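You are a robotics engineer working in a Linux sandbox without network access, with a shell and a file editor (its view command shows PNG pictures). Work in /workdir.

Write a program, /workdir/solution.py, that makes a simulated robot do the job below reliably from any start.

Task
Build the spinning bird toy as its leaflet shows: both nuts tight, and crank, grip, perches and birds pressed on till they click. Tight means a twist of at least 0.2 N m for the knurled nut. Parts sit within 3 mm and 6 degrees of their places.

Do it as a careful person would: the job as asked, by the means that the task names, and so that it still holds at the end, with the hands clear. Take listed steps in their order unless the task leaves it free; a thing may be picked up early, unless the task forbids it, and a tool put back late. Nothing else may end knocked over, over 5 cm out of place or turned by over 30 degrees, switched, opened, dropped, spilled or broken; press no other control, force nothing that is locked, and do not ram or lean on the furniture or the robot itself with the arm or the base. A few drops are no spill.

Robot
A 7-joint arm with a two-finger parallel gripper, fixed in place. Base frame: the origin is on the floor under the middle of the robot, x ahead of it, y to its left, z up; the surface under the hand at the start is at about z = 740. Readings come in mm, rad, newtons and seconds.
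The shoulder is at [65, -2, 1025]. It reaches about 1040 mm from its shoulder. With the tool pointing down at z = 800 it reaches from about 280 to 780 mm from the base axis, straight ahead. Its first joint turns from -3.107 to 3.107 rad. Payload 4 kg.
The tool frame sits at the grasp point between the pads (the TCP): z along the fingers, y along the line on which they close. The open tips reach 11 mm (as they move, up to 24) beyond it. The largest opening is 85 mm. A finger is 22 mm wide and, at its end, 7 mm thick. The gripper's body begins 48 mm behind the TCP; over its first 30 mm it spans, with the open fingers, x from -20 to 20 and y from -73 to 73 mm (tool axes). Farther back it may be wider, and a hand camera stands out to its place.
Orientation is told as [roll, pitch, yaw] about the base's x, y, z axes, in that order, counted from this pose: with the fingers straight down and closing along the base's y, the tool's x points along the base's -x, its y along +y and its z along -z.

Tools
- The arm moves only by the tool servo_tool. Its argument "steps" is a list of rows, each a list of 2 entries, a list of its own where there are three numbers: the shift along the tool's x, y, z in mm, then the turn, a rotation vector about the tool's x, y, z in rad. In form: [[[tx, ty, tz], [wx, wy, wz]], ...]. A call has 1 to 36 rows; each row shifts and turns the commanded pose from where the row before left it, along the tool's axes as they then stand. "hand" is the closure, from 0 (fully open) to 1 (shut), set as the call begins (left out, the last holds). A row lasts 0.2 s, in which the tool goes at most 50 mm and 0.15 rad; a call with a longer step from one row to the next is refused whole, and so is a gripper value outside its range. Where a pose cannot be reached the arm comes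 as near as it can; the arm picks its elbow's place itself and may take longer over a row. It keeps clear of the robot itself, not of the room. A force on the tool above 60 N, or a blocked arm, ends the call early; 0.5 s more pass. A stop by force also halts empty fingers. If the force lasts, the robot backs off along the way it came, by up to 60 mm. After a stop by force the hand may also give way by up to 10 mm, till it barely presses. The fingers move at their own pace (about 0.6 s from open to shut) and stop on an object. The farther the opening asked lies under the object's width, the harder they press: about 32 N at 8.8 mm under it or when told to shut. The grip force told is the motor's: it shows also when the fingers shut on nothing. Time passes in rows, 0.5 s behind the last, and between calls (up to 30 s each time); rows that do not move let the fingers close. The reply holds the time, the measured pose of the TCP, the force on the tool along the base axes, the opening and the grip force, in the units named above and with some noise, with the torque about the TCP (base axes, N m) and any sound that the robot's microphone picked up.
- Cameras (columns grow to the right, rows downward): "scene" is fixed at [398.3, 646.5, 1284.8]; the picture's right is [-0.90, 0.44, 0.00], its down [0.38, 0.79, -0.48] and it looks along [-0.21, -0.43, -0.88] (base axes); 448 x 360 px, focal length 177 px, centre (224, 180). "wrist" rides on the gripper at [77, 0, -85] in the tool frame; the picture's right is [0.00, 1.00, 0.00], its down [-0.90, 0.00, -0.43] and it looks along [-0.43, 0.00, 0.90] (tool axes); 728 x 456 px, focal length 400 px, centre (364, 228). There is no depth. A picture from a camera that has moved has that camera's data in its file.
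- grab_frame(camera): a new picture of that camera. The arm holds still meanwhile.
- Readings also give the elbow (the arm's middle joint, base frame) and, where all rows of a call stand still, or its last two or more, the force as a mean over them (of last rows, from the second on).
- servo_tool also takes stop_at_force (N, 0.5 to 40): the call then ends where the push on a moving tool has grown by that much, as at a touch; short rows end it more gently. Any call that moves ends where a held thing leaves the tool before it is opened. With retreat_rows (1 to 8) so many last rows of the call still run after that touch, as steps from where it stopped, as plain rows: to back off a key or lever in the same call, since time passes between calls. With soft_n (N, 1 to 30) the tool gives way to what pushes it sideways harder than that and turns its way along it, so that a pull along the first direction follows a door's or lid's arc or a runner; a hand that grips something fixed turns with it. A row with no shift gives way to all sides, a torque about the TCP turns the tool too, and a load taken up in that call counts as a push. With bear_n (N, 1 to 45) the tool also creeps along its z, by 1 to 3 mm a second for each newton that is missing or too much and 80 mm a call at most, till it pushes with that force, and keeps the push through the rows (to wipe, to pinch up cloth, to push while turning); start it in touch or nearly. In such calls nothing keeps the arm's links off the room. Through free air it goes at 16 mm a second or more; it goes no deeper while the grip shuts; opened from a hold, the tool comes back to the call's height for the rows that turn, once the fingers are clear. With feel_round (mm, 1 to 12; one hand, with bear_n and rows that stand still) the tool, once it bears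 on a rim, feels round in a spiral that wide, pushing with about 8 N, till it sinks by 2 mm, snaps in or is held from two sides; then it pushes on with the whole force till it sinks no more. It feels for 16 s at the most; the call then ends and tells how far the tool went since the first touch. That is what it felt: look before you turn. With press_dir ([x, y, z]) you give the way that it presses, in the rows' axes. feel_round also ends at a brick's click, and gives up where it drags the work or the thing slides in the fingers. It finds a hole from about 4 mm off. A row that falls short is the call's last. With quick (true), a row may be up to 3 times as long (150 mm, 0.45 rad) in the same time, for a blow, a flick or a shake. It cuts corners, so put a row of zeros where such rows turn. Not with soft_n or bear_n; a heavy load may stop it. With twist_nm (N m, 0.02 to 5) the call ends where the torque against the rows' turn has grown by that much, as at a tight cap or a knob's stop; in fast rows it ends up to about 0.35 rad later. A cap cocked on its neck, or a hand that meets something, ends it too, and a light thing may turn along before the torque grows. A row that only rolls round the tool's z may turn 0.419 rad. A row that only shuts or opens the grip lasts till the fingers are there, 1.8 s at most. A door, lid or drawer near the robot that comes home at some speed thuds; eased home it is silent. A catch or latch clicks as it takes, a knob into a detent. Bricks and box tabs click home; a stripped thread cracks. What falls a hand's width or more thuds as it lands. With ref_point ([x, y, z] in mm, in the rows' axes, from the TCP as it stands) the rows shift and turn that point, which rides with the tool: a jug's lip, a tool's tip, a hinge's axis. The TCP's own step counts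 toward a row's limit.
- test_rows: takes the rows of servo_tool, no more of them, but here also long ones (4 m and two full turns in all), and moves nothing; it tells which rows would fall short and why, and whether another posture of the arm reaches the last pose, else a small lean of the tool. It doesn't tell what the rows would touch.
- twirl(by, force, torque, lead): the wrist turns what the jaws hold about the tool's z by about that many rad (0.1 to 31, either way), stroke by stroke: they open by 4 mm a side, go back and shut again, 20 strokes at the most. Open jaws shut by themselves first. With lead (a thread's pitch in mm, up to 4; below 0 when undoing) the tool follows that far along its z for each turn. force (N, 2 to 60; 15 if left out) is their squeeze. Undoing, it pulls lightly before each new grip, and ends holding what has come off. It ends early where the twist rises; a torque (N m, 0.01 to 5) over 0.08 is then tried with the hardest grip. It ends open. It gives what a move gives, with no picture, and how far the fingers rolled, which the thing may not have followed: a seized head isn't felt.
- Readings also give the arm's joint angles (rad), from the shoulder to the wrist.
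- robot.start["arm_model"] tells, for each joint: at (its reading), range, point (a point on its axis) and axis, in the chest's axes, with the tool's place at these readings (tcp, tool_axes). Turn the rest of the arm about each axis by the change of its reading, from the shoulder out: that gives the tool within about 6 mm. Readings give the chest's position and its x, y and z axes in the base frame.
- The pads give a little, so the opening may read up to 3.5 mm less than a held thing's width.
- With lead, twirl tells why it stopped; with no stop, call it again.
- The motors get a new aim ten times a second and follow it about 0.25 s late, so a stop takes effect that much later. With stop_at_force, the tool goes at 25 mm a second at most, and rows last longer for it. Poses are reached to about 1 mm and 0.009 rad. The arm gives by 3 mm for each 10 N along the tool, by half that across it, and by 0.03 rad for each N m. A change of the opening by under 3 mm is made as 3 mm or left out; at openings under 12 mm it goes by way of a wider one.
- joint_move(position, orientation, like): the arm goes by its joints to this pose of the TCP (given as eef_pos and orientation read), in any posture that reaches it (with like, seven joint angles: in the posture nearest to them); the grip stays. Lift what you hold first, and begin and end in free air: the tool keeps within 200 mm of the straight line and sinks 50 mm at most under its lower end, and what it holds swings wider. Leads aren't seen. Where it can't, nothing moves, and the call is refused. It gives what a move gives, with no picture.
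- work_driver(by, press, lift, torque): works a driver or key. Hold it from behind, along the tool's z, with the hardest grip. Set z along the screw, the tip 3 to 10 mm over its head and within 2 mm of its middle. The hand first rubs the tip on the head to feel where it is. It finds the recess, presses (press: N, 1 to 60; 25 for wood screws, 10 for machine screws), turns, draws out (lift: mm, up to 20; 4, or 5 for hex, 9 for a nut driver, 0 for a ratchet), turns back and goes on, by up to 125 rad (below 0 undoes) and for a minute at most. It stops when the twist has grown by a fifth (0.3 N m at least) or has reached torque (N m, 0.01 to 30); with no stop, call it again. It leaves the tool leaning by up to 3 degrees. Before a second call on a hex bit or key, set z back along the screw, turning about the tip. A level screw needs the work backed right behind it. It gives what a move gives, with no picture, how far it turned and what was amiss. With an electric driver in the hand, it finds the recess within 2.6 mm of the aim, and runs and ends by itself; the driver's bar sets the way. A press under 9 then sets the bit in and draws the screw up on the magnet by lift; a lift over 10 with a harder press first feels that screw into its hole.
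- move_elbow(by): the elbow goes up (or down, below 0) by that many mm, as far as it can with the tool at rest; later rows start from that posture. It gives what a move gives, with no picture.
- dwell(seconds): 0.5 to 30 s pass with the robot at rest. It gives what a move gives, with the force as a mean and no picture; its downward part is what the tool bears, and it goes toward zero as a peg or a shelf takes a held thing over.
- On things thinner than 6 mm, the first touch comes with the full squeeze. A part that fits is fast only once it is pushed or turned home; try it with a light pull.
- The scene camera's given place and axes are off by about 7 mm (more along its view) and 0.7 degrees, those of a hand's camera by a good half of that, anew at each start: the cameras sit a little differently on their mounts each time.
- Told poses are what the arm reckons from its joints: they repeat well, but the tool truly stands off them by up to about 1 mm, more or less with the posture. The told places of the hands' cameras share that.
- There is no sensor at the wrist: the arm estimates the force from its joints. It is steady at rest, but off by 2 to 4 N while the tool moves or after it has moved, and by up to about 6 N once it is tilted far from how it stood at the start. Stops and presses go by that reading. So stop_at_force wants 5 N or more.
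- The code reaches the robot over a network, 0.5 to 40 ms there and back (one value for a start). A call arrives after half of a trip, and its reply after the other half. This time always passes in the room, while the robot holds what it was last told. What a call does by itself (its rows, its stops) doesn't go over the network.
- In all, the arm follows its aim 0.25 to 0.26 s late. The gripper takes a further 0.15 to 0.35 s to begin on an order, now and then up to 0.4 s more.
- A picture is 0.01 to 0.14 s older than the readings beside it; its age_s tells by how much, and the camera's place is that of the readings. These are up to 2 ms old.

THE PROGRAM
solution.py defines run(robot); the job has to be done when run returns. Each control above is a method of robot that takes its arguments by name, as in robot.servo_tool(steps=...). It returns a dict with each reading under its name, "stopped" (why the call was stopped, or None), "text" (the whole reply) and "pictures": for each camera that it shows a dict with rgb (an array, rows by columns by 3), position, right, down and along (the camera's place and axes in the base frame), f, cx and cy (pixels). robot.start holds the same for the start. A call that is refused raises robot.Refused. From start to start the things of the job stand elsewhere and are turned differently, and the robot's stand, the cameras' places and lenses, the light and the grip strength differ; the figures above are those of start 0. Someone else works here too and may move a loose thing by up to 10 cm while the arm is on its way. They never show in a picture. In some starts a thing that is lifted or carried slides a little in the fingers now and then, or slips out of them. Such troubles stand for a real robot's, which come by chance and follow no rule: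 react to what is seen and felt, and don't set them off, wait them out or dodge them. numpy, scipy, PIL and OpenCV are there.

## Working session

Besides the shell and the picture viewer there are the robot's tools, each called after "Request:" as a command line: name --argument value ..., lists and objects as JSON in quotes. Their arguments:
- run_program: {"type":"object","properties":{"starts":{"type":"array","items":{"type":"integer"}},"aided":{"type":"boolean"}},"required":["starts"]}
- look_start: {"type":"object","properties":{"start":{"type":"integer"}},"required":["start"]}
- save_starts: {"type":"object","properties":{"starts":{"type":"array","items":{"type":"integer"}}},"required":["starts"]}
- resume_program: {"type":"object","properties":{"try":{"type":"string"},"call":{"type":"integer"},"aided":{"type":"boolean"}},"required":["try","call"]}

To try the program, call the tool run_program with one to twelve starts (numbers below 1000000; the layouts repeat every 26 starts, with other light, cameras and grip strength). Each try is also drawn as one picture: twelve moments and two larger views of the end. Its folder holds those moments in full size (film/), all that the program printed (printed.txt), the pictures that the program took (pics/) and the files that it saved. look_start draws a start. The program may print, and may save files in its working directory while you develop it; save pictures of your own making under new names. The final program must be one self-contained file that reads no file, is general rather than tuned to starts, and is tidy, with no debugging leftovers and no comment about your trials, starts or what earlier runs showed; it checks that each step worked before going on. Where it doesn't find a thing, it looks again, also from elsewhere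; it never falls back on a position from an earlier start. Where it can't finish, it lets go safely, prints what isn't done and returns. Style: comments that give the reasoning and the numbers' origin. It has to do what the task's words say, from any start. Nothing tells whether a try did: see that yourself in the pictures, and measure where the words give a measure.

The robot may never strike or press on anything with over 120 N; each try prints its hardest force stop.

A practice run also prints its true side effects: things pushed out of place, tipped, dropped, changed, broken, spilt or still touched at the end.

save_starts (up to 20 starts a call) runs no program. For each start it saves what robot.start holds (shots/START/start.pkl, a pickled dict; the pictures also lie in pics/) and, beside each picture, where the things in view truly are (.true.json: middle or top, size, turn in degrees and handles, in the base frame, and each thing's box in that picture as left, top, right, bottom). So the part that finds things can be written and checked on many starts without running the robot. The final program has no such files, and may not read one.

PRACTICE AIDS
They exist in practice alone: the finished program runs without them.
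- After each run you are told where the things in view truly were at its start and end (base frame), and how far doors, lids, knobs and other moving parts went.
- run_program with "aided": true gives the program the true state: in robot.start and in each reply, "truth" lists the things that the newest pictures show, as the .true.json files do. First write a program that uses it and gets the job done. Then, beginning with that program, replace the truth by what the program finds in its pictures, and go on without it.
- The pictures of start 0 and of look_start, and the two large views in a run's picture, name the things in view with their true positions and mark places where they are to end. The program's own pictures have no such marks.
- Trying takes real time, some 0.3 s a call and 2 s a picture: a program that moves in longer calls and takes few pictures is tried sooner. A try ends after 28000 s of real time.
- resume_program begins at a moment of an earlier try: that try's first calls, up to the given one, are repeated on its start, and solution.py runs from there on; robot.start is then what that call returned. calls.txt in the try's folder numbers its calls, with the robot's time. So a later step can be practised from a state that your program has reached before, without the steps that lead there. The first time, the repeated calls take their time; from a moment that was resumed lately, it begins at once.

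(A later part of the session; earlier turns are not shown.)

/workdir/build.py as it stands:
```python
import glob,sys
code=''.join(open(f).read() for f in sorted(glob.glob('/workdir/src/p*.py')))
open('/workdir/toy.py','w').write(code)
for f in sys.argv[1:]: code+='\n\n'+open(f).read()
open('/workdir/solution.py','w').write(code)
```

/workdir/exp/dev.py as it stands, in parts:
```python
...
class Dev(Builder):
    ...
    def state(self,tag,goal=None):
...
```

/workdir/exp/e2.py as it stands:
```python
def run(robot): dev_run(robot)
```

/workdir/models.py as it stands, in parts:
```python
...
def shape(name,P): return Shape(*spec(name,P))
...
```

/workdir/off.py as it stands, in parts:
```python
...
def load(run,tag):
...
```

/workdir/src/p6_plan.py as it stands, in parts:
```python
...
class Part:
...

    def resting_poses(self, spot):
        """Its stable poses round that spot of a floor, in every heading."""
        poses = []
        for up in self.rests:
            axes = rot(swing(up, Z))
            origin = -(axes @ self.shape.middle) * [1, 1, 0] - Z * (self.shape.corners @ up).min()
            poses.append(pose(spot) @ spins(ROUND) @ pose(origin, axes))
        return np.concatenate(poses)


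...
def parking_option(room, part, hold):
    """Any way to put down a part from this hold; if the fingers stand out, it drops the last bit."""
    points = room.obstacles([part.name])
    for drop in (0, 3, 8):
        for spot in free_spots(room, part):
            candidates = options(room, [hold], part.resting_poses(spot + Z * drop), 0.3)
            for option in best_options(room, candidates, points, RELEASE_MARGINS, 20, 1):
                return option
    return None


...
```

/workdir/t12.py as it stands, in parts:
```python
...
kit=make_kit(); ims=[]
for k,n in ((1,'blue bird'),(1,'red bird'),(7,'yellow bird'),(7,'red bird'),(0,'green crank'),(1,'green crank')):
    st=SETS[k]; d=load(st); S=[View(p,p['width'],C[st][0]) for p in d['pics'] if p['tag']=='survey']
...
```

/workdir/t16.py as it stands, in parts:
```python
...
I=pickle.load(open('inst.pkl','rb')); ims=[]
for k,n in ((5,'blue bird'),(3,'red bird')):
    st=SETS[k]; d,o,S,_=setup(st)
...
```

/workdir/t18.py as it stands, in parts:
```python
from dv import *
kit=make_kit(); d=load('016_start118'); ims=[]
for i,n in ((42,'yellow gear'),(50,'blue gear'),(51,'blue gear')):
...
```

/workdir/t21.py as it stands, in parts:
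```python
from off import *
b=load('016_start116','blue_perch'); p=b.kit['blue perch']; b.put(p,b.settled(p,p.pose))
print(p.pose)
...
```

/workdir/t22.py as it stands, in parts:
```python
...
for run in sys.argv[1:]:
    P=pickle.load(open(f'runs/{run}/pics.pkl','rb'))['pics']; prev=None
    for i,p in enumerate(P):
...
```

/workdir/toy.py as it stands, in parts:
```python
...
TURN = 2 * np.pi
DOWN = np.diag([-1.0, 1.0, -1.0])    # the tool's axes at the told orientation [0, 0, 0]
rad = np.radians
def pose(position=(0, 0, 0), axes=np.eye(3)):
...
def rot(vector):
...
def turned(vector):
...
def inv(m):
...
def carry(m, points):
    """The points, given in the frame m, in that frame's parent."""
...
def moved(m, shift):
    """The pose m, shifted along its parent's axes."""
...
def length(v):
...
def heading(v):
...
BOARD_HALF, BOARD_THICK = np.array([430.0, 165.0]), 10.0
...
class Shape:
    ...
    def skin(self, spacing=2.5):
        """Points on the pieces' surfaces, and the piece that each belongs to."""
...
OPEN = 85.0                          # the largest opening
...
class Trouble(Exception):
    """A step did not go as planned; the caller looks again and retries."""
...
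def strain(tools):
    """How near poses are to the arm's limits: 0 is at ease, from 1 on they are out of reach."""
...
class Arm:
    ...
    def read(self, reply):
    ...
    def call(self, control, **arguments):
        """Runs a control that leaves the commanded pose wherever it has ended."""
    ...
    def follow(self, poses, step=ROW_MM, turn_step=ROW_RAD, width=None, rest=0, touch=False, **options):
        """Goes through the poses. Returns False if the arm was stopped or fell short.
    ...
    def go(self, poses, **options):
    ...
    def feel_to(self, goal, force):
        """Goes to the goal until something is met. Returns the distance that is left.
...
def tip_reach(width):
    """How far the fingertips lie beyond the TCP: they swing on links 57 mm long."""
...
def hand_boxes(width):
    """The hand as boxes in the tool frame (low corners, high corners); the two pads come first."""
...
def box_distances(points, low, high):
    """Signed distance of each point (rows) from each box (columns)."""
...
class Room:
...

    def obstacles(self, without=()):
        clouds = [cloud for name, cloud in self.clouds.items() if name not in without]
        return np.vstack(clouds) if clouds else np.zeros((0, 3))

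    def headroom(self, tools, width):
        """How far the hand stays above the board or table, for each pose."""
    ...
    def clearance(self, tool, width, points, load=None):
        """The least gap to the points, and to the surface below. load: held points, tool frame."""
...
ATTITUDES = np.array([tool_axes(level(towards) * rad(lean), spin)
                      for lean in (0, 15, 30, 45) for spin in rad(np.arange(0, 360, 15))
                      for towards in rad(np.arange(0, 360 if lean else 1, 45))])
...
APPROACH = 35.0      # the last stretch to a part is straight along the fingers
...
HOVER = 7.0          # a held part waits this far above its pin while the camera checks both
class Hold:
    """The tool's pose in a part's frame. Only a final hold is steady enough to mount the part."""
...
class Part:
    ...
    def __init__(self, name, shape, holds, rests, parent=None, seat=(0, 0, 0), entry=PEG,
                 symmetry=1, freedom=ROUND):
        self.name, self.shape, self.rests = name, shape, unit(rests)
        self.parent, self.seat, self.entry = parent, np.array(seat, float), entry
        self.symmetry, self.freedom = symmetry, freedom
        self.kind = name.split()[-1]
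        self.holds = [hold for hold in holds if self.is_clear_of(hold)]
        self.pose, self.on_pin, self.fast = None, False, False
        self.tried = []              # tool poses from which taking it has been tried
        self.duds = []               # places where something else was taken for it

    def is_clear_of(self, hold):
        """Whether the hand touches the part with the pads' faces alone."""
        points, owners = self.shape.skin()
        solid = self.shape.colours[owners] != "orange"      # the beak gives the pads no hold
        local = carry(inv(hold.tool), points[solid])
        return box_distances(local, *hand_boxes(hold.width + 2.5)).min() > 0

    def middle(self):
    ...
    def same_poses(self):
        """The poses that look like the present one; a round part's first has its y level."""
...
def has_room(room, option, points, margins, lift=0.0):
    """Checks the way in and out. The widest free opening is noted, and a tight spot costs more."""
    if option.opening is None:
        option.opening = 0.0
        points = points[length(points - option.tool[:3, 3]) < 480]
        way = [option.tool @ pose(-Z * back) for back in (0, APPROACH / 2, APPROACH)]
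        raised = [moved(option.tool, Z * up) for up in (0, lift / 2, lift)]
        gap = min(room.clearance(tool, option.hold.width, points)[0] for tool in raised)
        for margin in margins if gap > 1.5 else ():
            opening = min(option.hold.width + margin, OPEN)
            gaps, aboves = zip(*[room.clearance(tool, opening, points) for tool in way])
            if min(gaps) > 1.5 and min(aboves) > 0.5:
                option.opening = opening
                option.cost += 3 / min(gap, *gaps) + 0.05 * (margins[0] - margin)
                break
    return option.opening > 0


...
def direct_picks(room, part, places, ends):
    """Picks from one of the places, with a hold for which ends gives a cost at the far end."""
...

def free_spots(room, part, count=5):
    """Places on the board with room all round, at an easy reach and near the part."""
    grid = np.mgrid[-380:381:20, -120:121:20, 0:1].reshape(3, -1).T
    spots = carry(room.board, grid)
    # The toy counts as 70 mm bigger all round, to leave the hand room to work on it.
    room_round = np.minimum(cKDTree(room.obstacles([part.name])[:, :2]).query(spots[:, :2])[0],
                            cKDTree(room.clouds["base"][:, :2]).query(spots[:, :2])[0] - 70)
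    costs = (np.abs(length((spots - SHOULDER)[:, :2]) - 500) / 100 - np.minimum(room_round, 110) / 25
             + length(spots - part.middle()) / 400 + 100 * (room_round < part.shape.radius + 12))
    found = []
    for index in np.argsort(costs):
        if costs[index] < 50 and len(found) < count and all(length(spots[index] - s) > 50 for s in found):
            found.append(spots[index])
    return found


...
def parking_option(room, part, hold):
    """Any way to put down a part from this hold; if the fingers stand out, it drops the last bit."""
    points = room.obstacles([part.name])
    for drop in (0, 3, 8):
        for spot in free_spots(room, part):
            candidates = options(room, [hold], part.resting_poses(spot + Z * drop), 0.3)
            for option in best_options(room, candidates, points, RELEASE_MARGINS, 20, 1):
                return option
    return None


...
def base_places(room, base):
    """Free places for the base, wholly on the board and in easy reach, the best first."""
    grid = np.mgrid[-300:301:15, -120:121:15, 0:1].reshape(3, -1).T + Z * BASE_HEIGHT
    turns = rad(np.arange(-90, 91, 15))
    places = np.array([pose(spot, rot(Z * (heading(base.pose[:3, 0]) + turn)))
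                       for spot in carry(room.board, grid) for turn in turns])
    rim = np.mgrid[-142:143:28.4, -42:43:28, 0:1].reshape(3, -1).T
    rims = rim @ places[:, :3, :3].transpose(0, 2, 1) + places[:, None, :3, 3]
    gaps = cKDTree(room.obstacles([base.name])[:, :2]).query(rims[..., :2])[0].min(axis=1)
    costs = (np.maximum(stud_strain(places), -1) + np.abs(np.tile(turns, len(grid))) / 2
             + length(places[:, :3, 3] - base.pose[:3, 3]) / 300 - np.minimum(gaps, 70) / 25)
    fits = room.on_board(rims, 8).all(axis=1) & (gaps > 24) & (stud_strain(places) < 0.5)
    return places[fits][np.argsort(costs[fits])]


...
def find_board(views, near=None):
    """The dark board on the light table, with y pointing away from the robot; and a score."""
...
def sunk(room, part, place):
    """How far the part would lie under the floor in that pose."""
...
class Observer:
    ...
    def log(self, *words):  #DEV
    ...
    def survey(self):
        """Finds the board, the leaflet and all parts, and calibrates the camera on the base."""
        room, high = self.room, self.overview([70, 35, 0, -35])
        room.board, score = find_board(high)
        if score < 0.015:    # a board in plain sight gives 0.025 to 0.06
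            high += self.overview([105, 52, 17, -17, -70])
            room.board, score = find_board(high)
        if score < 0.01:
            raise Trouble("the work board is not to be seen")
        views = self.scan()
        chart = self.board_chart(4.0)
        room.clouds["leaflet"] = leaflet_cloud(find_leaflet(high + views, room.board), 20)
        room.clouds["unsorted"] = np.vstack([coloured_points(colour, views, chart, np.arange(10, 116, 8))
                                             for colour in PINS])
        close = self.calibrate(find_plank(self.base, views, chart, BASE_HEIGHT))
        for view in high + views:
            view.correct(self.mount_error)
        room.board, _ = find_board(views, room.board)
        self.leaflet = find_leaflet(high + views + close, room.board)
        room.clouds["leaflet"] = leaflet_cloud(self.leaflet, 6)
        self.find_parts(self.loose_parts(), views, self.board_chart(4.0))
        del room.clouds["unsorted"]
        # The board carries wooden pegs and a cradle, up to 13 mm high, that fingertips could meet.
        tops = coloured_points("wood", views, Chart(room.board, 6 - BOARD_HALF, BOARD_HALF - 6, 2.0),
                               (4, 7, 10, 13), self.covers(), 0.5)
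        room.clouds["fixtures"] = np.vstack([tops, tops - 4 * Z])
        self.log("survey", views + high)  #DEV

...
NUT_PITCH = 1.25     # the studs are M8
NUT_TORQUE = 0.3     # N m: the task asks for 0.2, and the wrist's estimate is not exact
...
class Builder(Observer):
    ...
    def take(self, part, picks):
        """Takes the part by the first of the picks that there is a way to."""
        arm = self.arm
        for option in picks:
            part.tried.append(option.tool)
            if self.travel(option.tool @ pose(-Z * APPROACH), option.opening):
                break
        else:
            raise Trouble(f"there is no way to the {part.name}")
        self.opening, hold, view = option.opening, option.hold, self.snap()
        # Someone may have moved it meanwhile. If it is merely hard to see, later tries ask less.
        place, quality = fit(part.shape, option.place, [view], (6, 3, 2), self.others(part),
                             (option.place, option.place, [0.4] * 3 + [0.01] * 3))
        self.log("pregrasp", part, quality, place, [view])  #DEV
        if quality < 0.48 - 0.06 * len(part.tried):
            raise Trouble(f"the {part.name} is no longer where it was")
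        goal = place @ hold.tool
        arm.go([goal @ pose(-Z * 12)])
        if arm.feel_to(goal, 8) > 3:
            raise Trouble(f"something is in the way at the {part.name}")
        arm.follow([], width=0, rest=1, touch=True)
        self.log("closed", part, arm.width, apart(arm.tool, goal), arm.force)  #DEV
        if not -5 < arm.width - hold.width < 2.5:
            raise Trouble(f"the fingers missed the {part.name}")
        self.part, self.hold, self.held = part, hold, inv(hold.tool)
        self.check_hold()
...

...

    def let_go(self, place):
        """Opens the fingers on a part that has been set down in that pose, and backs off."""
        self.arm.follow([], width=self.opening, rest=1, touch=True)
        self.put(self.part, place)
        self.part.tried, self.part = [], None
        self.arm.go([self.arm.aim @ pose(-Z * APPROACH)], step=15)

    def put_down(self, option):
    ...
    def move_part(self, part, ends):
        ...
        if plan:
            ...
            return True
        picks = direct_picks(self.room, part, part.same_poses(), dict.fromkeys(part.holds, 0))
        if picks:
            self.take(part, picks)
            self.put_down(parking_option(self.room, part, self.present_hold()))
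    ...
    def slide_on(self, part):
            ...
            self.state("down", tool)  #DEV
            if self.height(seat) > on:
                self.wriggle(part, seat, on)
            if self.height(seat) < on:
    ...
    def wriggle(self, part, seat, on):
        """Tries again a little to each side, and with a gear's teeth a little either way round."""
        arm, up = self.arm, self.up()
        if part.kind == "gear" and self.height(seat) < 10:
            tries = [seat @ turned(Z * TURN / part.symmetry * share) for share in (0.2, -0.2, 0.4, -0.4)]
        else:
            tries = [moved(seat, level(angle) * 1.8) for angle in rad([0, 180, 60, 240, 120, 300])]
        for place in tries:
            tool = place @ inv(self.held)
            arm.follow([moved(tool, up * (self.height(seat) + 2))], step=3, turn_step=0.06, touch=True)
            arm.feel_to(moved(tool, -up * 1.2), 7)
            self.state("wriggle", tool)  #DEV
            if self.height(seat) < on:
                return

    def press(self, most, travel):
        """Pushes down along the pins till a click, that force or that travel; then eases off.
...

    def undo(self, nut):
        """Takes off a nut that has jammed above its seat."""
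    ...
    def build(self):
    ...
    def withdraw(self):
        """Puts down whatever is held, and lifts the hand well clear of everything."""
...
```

```bash
cd /workdir && python3 - <<'EOF'
def sub(f,a,b,n=1):
    s=open(f).read(); assert s.count(a)>=1,(f,a); open(f,'w').write(s.replace(a,b)) 
f='/workdir/src/p5_room.py'
sub(f,'''    def obstacles(self, without=()):''','''    def set_board(self, board):
        """Its rim also goes in as points, as a finger may cross it with all its corners clear."""
        self.board, steps = board, np.linspace(-1, 1, 300)
        rim = [np.c_[steps, 0 * steps + side] for side in (-1, 1)]
        rim = np.vstack(rim + [edge[::2, ::-1] for edge in rim]) * BOARD_HALF
        self.clouds["rim"] = carry(board, np.insert(rim, 2, -1.5, axis=1))

    def obstacles(self, without=()):''')
f='/workdir/src/p8_observe.py'
sub(f,"        room.board, _ = find_board(views, room.board)\n","        room.set_board(find_board(views, room.board)[0])\n")
f='/workdir/src/p6_plan.py'
sub(f,'''            gaps, aboves = zip(*[room.clearance(tool, opening, points) for tool in way])
''','''            closing = np.linspace(option.hold.width, opening, 4)[1:3]
            gaps, aboves = zip(*[room.clearance(tool, opening, points) for tool in way],
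                               *[room.clearance(option.tool, width, points) for width in closing])
''')
sub(f,'cKDTree(room.obstacles([part.name])[:, :2]).query(spots[:, :2])[0],','cKDTree(room.obstacles([part.name, "rim"])[:, :2]).query(spots[:, :2])[0],')
sub(f,'gaps = cKDTree(room.obstacles([base.name])[:, :2])','gaps = cKDTree(room.obstacles([base.name, "rim"])[:, :2])')
sub(f,"for drop in (0, 3, 8):","for drop in (0, 3, 8, 15):")
sub(f,'''        points, owners = self.shape.skin()
        solid = self.shape.colours[owners] != "orange"      # the beak gives the pads no hold
        local = carry(inv(hold.tool), points[solid])
        return box_distances(local, *hand_boxes(hold.width + 2.5)).min() > 0
''','''        return box_distances(carry(inv(hold.tool), self.solid), *hand_boxes(hold.width + 2.5)).min() > 0
''')
sub(f,'''        self.holds = [hold for hold in holds if self.is_clear_of(hold)]
''','''        points, owners = shape.skin()
        self.solid = points[shape.colours[owners] != "orange"]      # the beak gives the pads no hold
        self.holds = [hold for hold in holds if self.is_clear_of(hold)]
''')
sub(f,'''def free_spots(room, part, count=5):''','''def makeshift_holds(room, part):
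    """Holds worked out for a part that lies too awkwardly for the usual ones.

    Each pad must meet the part with its face, and the two contacts must lie about opposite.
    """
    centre, holds = carry(part.pose, part.shape.centroid), []
    points = carry(part.pose, part.solid) - centre
    for axes in ATTITUDES[strain(np.array([pose(centre, axes) for axes in ATTITUDES])) < 1]:
        local = points @ axes
        for x, z in itertools.product((-12, -6, 0, 6, 12), (-4, -1, 2, 5, 8)):
            beyond = np.maximum(np.abs(local[:, 0] - x) - 11, local[:, 2] - z)     # the pads' outline
            near, well_in = local[beyond < 1.5, 1], local[beyond < -2]
            if len(well_in) == 0 or not 10 < np.ptp(near) < OPEN - 10:
                continue
            left = well_in[well_in[:, 1] < near.min() + 0.8, ::2]
            right = well_in[well_in[:, 1] > near.max() - 0.8, ::2]
            skew = length(left[:, None] - right).min() / np.ptp(near) if len(left) and len(right) else 1
            if skew < 0.3:
                tips = pose(centre + axes @ [x, (near.min() + near.max()) / 2, z], axes @ DOWN)
                cost = 4 + 6 * skew + (abs(x) - z) / 8
                hold = Hold(np.zeros(3), 0, np.ptp(near), cost, False, inv(part.pose) @ tips)
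                if room.headroom(part.pose @ hold.tool, hold.width) > 1.5 and part.is_clear_of(hold):
                    holds.append(hold)
    return holds


def free_spots(room, part, count=5):''')
f='/workdir/src/p9_build.py'
sub(f,'''        picks = direct_picks(self.room, part, part.same_poses(), dict.fromkeys(part.holds, 0))
        if picks:
''','''        picks = (direct_picks(self.room, part, part.same_poses(), dict.fromkeys(part.holds, 0))
                 or direct_picks(self.room, part, part.pose[None], dict.fromkeys(makeshift_holds(self.room, part), 0)))
        self.log("awkward", part, len(picks))  #DEV
        if picks:
''')
s=open(f).read()
a=s.index("            if self.height(seat) > on:\n"); b=s.index("    def press(self, most, travel):")
s=s[:a]+'''            if self.height(seat) > max(on, 10 * (part.kind == "gear")):    # it bears on the pin's top
                arm.follow([], rest=3, bear_n=8, feel_round=4, press_dir=(-up @ arm.aim[:3, :3]).tolist())
                self.state("feel", tool)  #DEV
            if part.kind == "gear" and on < self.height(seat) < 10:
                self.mesh(part, seat, on)
            if self.height(seat) < on:
                return seat
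            lifted = moved(arm.tool, up * (part.entry + HOVER - self.height(seat)))
            arm.go([lifted], step=5, rest=1)
        raise Trouble(f"the {part.name} will not go onto its pin")

    def mesh(self, gear, seat, on):
        """Turns a gear that rests on its neighbour's teeth a little either way, till it drops in."""
        arm, up = self.arm, self.up()
        start, height = arm.tool @ self.held, self.height(seat)
        for share in (0.2, -0.2, 0.4, -0.4):
            tool = start @ turned(Z * TURN / gear.symmetry * share) @ inv(self.held)
            arm.follow([moved(tool, up * 2)], step=3, turn_step=0.06, touch=True)
            arm.feel_to(moved(tool, -up * (height + 1.2)), 7)
            self.state("mesh", tool)  #DEV
            if self.height(seat) < on:
                return

'''+s[b:]
a=s.index("        arm = self.arm\n        for _ in range(6):    # it takes 6"); b=s.index("    def undo(self, nut):")
s=s[:a]+'''        arm, up = self.arm, self.up()
        lowest = carry(nut.pose, nut.holds[0].tool[:3, 3]) + up
        height = (arm.tool[:3, 3] - lowest) @ up
        for _ in range(6):    # it takes 6 or 7 turns, and a call makes about 2.5
            stopped = arm.call("twirl", by=31, lead=NUT_PITCH, torque=NUT_TORQUE, force=15)["stopped"]
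            self.state("twirl", nut.pose @ nut.holds[0].tool)  #DEV
            if stopped and "torque asked" in stopped:
                nut.fast = True
                break
            height = max(height - 2.5 * NUT_PITCH, 0)    # the hand does not always follow the nut down
            arm.follow([pose(lowest + up * height, arm.aim[:3, :3])], step=5, rest=1)
        self.back_off()

'''+s[b:]
s=s.replace('''        self.arm.follow([], width=self.opening, rest=1, touch=True)
        self.arm.go([self.arm.aim @ pose(-Z * APPROACH)], step=15)

    def mount(''','''        self.back_off()

    def mount(''')
s=s.replace('''    def let_go(self, place):
        """Opens the fingers on a part that has been set down in that pose, and backs off."""
        self.arm.follow([], width=self.opening, rest=1, touch=True)
        self.put(self.part, place)
        self.part.tried, self.part = [], None
        self.arm.go([self.arm.aim @ pose(-Z * APPROACH)], step=15)
''','''    def back_off(self):
        self.arm.follow([], width=self.opening, rest=1, touch=True)
        self.arm.go([self.arm.aim @ pose(-Z * APPROACH)], step=15)

    def let_go(self, place):
        """Opens the fingers on a part that has been set down in that pose, and backs off."""
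        self.put(self.part, place)
        self.part.tried, self.part = [], None
        self.back_off()
''')
open(f,'w').write(s)
open('/workdir/src/p9z_run.py','w').write('''

def run(robot):
    builder = Builder(robot)
    try:
        builder.build()
    except Exception as trouble:    # whatever it was, the hand must still let go and get clear
        undone = [name for name, part in builder.kit.items() if part is not builder.base
                  and not (part.fast or part.on_pin and part.kind in ("gear", "bridge"))]
        print(f"Stopped: {trouble}. Not done: {', '.join(undone)}.")
    builder.withdraw()
''')
open('/workdir/build.py','w').write('''import glob,sys
code=''.join(open(f).read() for f in sorted(glob.glob('/workdir/src/p*.py')))
open('/workdir/toy.py','w').write(code)
if len(sys.argv)==1: code=''.join(l for l in code.splitlines(True) if not l.rstrip().endswith('#DEV'))
for f in sys.argv[1:]: code+='\\n\\n'+open(f).read()
open('/workdir/solution.py','w').write(code)
''')
EOF
python3 build.py exp/dev.py exp/e2.py
cat > t20.py <<'EOF'
from off import *
for run,tag in (('016_start118','blue bird'),('016_start116','yellow bird'),('016_start116','grip')):
    b=load(run,tag.replace(' ','_')); p=b.kit[tag]; b.room.set_board(b.room.board)
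    if run.endswith('118'): b.put(p,pickle.load(open(f'runs/{run}/pics.pkl','rb'))['pics'][155]['fits'][0][1])
    t=time.time(); print(tag,'listed',len(direct_picks(b.room,p,p.same_poses(),dict.fromkeys(p.holds,0))))
    H=makeshift_holds(b.room,p); print(len(H),time.time()-t)
    picks=direct_picks(b.room,p,p.pose[None],dict.fromkeys(H,0)); print(time.time()-t)
    for o in picks:
        put=parking_option(b.room,p,o.hold)
        print('cost %.1f w %.1f open %.1f'%(o.cost,o.hold.width,o.opening),'z',o.tool[:3,2],'y in part',o.hold.tool[:3,1],'tips',carry(o.hold.tool,Z*tip_reach(o.hold.width)),'put',None if put is None else (put.tool[:3,2],-sunk(b.room,p,put.place)))
EOF
python3 t20.py
```

```text
blue bird listed 0
1 0.11350178718566895
0.11408853530883789
yellow bird listed 0
94 0.42735815048217773
0.9953415393829346
cost 5.0 w 28.8 open 46.8 z [ 0.   -0.26 -0.97] y in part [0.53 0.33 0.78] tips [-3.38 -0.26 14.47] put (array([ 0.38, -0.24, -0.89]), np.float64(3.0328161482888163))
cost 5.2 w 46.6 open 64.6 z [ 0.35  0.35 -0.87] y in part [0.99 0.1  0.07] tips [-3.58  0.39 17.17] put (array([ 0.47, -0.25, -0.85]), np.float64(0.032816148288816294))
cost 5.2 w 37.8 open 55.8 z [ 0.5  -0.   -0.87] y in part [0.79 0.15 0.59] tips [ 7.65 -1.67 11.33] put (array([ 0.54, -0.36, -0.76]), np.float64(8.032816148288816))
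grip listed 3
457 1.1600923538208008
2.5023581981658936
cost 4.6 w 26.8 open 44.8 z [ 0.26 -0.   -0.97] y in part [-0.3  -0.26 -0.92] tips [ 1.6   0.27 10.59] put (array([-0.22, -0.36, -0.91]), np.float64(7.999999999992156))
cost 4.7 w 26.8 open 44.8 z [ 0.26 -0.   -0.97] y in part [-0.21 -0.5  -0.84] tips [ 1.58  0.08 10.44] put (array([-0.37, -0.2 , -0.91]), np.float64(2.9999999999921556))
cost 4.7 w 26.7 open 44.7 z [ 0.26 -0.   -0.97] y in part [-0.37 -0.01 -0.93] tips [ 1.58  0.35 10.62] put (array([-0.01, -0.42, -0.91]), np.float64(7.999999999992156))
```

```bash
cd /workdir && python3 - <<'EOF'
def sub(f,a,b,n=1):
    s=open(f).read(); assert s.count(a)>=1,(f,a); open(f,'w').write(s.replace(a,b)) 
f='/workdir/src/p6_plan.py'
sub(f,'''    for axes in ATTITUDES[strain(np.array([pose(centre, axes) for axes in ATTITUDES])) < 1]:
''','''    tools = np.array([pose(centre, rot(Z * spin) @ rot(X * roll) @ rot(Y * pitch) @ DOWN)
                      for spin in rad(np.arange(0, 360, 10)) for roll in rad([0, -12, 12, -24, 24])
                      for pitch in rad(np.arange(-60, 61, 12))])
    tools = tools[strain(tools) < 0.92]
    for axes in tools[::len(tools) // 600 + 1, :3, :3]:
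''')
EOF
python3 build.py exp/dev.py exp/e2.py; python3 t20.py
```

```text
blue bird listed 0
4 0.41346096992492676
0.44572973251342773
cost 6.3 w 35.1 open 53.1 z [ 0.65 -0.38 -0.65] y in part [-0.9   0.04 -0.43] tips [-0.08  9.44 26.76] put (array([ 0.8 ,  0.54, -0.26]), np.float64(15.032816148288816))
yellow bird listed 0
120 0.6723575592041016
2.2269444465637207
cost 4.5 w 38.8 open 56.8 z [-0.07 -0.2  -0.98] y in part [0.49 0.27 0.83] tips [ 1.17 -4.4  18.76] put (array([ 0.29, -0.23, -0.93]), np.float64(8.032816148288816))
cost 5.1 w 39.0 open 57.0 z [ 0.58 -0.1  -0.81] y in part [0.68 0.11 0.72] tips [10.4   3.82  9.01] put (array([ 0.57, -0.47, -0.68]), np.float64(0.032816148288816294))
cost 5.2 w 39.0 open 57.0 z [ 0.2  -0.04 -0.98] y in part [0.68 0.11 0.72] tips [11.08 -2.13  9.27] put (array([ 0.41, -0.04, -0.91]), np.float64(3.0328161482888163))
grip listed 3
363 1.2019329071044922
2.6087496280670166
cost 4.7 w 16.0 open 34.0 z [ 0.13  0.16 -0.98] y in part [ 0.26 -0.96 -0.03] tips [ 1.5   0.41 10.55] put (array([ 0.41,  0.74, -0.54]), np.float64(-1.580026378178445e-05))
cost 4.7 w 15.8 open 33.8 z [ 0.2   0.35 -0.91] y in part [ 0.51 -0.86 -0.01] tips [ 1.28  0.77 10.47] put (array([ 0.4 ,  0.71, -0.58]), np.float64(-1.580026378178445e-05))
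cost 4.8 w 26.8 open 44.8 z [ 0.45  0.04 -0.89] y in part [-0.33  0.23 -0.91] tips [ 1.54  0.78 10.78] put (array([-0.21, -0.39, -0.9 ]), np.float64(7.999999999992156))
```

```bash
cd /workdir && python3 - <<'EOF'
def sub(f,a,b,n=1):
    s=open(f).read(); assert s.count(a)>=1,(f,a); open(f,'w').write(s.replace(a,b)) 
f='/workdir/src/p6_plan.py'
s=open(f).read()
a=s.index("        local = points @ axes\n"); b=s.index("def free_spots(")
s=s[:a]+'''        local, found = points @ axes, []
        for x, z in itertools.product(range(-16, 17, 4), range(-4, 15, 3)):
            inset = np.minimum(11 - np.abs(local[:, 0] - x), z - local[:, 2])     # from the pads' outline
            met = local[inset > -1.5, 1]
            if len(met) == 0 or not 10 < np.ptp(met) < OPEN - 10:
                continue
            sides = [(inset > 1.5) & (np.abs(local[:, 1] - end) < 0.8) for end in (met.min(), met.max())]
            if all(side.any() for side in sides):
                skew = length(local[sides[0]][:, None, ::2] - local[sides[1]][:, ::2]).min() / np.ptp(met)
                cost = 3 + 6 * skew + abs(x) / 20 + 4 / min(inset[side].max() for side in sides)
                tips = centre + axes @ [x, (met.min() + met.max()) / 2, z]
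                found += [(cost, tips, np.ptp(met))] * int(skew < 0.35)
        for cost, tips, width in sorted(found, key=lambda item: item[0]):
            hold = Hold(np.zeros(3), 0, width, cost, False, inv(part.pose) @ pose(tips, axes @ DOWN))
            if room.headroom(part.pose @ hold.tool, width) > 1 and part.is_clear_of(hold):
                holds.append(hold)
                break
    return holds


'''+s[b:]
open(f,'w').write(s)
sub(f,'''    def resting_poses(self, spot):
        """Its stable poses round that spot of a floor, in every heading."""
        poses = []
        for up in self.rests:
''','''    def resting_poses(self, spot, as_it_lay=False):
        """Its stable poses round that spot of a floor, in every heading."""
        poses = []
        for up in [*self.rests] + [self.pose[2, :3]] * as_it_lay:
''')
sub(f,"part.resting_poses(spot + Z * drop), 0.3)","part.resting_poses(spot + Z * drop, drop > 0), 0.3)")
EOF
python3 build.py exp/dev.py exp/e2.py; python3 t20.py
```

```text
blue bird listed 0
14 1.027662754058838
1.1544122695922852
cost 6.7 w 35.1 open 53.1 z [ 0.65 -0.38 -0.65] y in part [-0.9   0.04 -0.43] tips [-0.08  9.44 26.76] put (array([ 0.68,  0.33, -0.65]), np.float64(3.2735591772272983))
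cost 7.1 w 44.1 open 62.1 z [ 0.45  0.38 -0.81] y in part [-0.79  0.28  0.55] tips [-2.76  3.33 22.39] put (array([ 0.47,  0.35, -0.81]), np.float64(3.2735591772272983))
cost 7.5 w 44.1 open 62.1 z [ 0.45  0.38 -0.81] y in part [ 0.79 -0.28 -0.55] tips [-2.76  3.33 22.39] put (array([-0.58, -0.06, -0.81]), np.float64(3.2735591772272983))
yellow bird listed 0
122 1.606152057647705
2.6875834465026855
cost 5.1 w 46.0 open 64.0 z [ 0.57  0.49 -0.65] y in part [1.   0.02 0.09] tips [-3.48  2.12 19.8 ] put (array([ 0.46,  0.62, -0.63]), np.float64(0.032816148288816294))
cost 5.1 w 33.8 open 51.8 z [ 0.41  0.19 -0.89] y in part [ 0.82 -0.06  0.56] tips [ 6.88  4.88 15.26] put (array([ 0.4 ,  0.37, -0.84]), np.float64(0.032816148288816294))
cost 5.3 w 33.7 open 51.7 z [ 0.74  0.14 -0.65] y in part [ 0.82 -0.06  0.56] tips [ 8.18  8.73 13.86] put (array([ 0.46,  0.7 , -0.54]), np.float64(0.032816148288816294))
grip listed 3
175 1.9902093410491943
2.923908233642578
cost 4.5 w 16.0 open 34.0 z [ 0.13  0.16 -0.98] y in part [ 0.26 -0.96 -0.03] tips [ 1.5   0.41 10.55] put (array([ 0.41,  0.74, -0.54]), np.float64(-1.580026378178445e-05))
cost 4.7 w 16.3 open 34.3 z [ 0. -0. -1.] y in part [-0.   -1.   -0.06] tips [ 1.16 -0.04 15.56] put (array([-0.4 , -0.35, -0.85]), np.float64(-7.844391802791506e-12))
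cost 4.7 w 15.9 open 33.9 z [-0.31  0.26 -0.91] y in part [ 0.09 -0.99  0.09] tips [-2.31 -0.53 14.98] put (array([ 0.48, -0.3 , -0.83]), np.float64(-1.580026378178445e-05))
```

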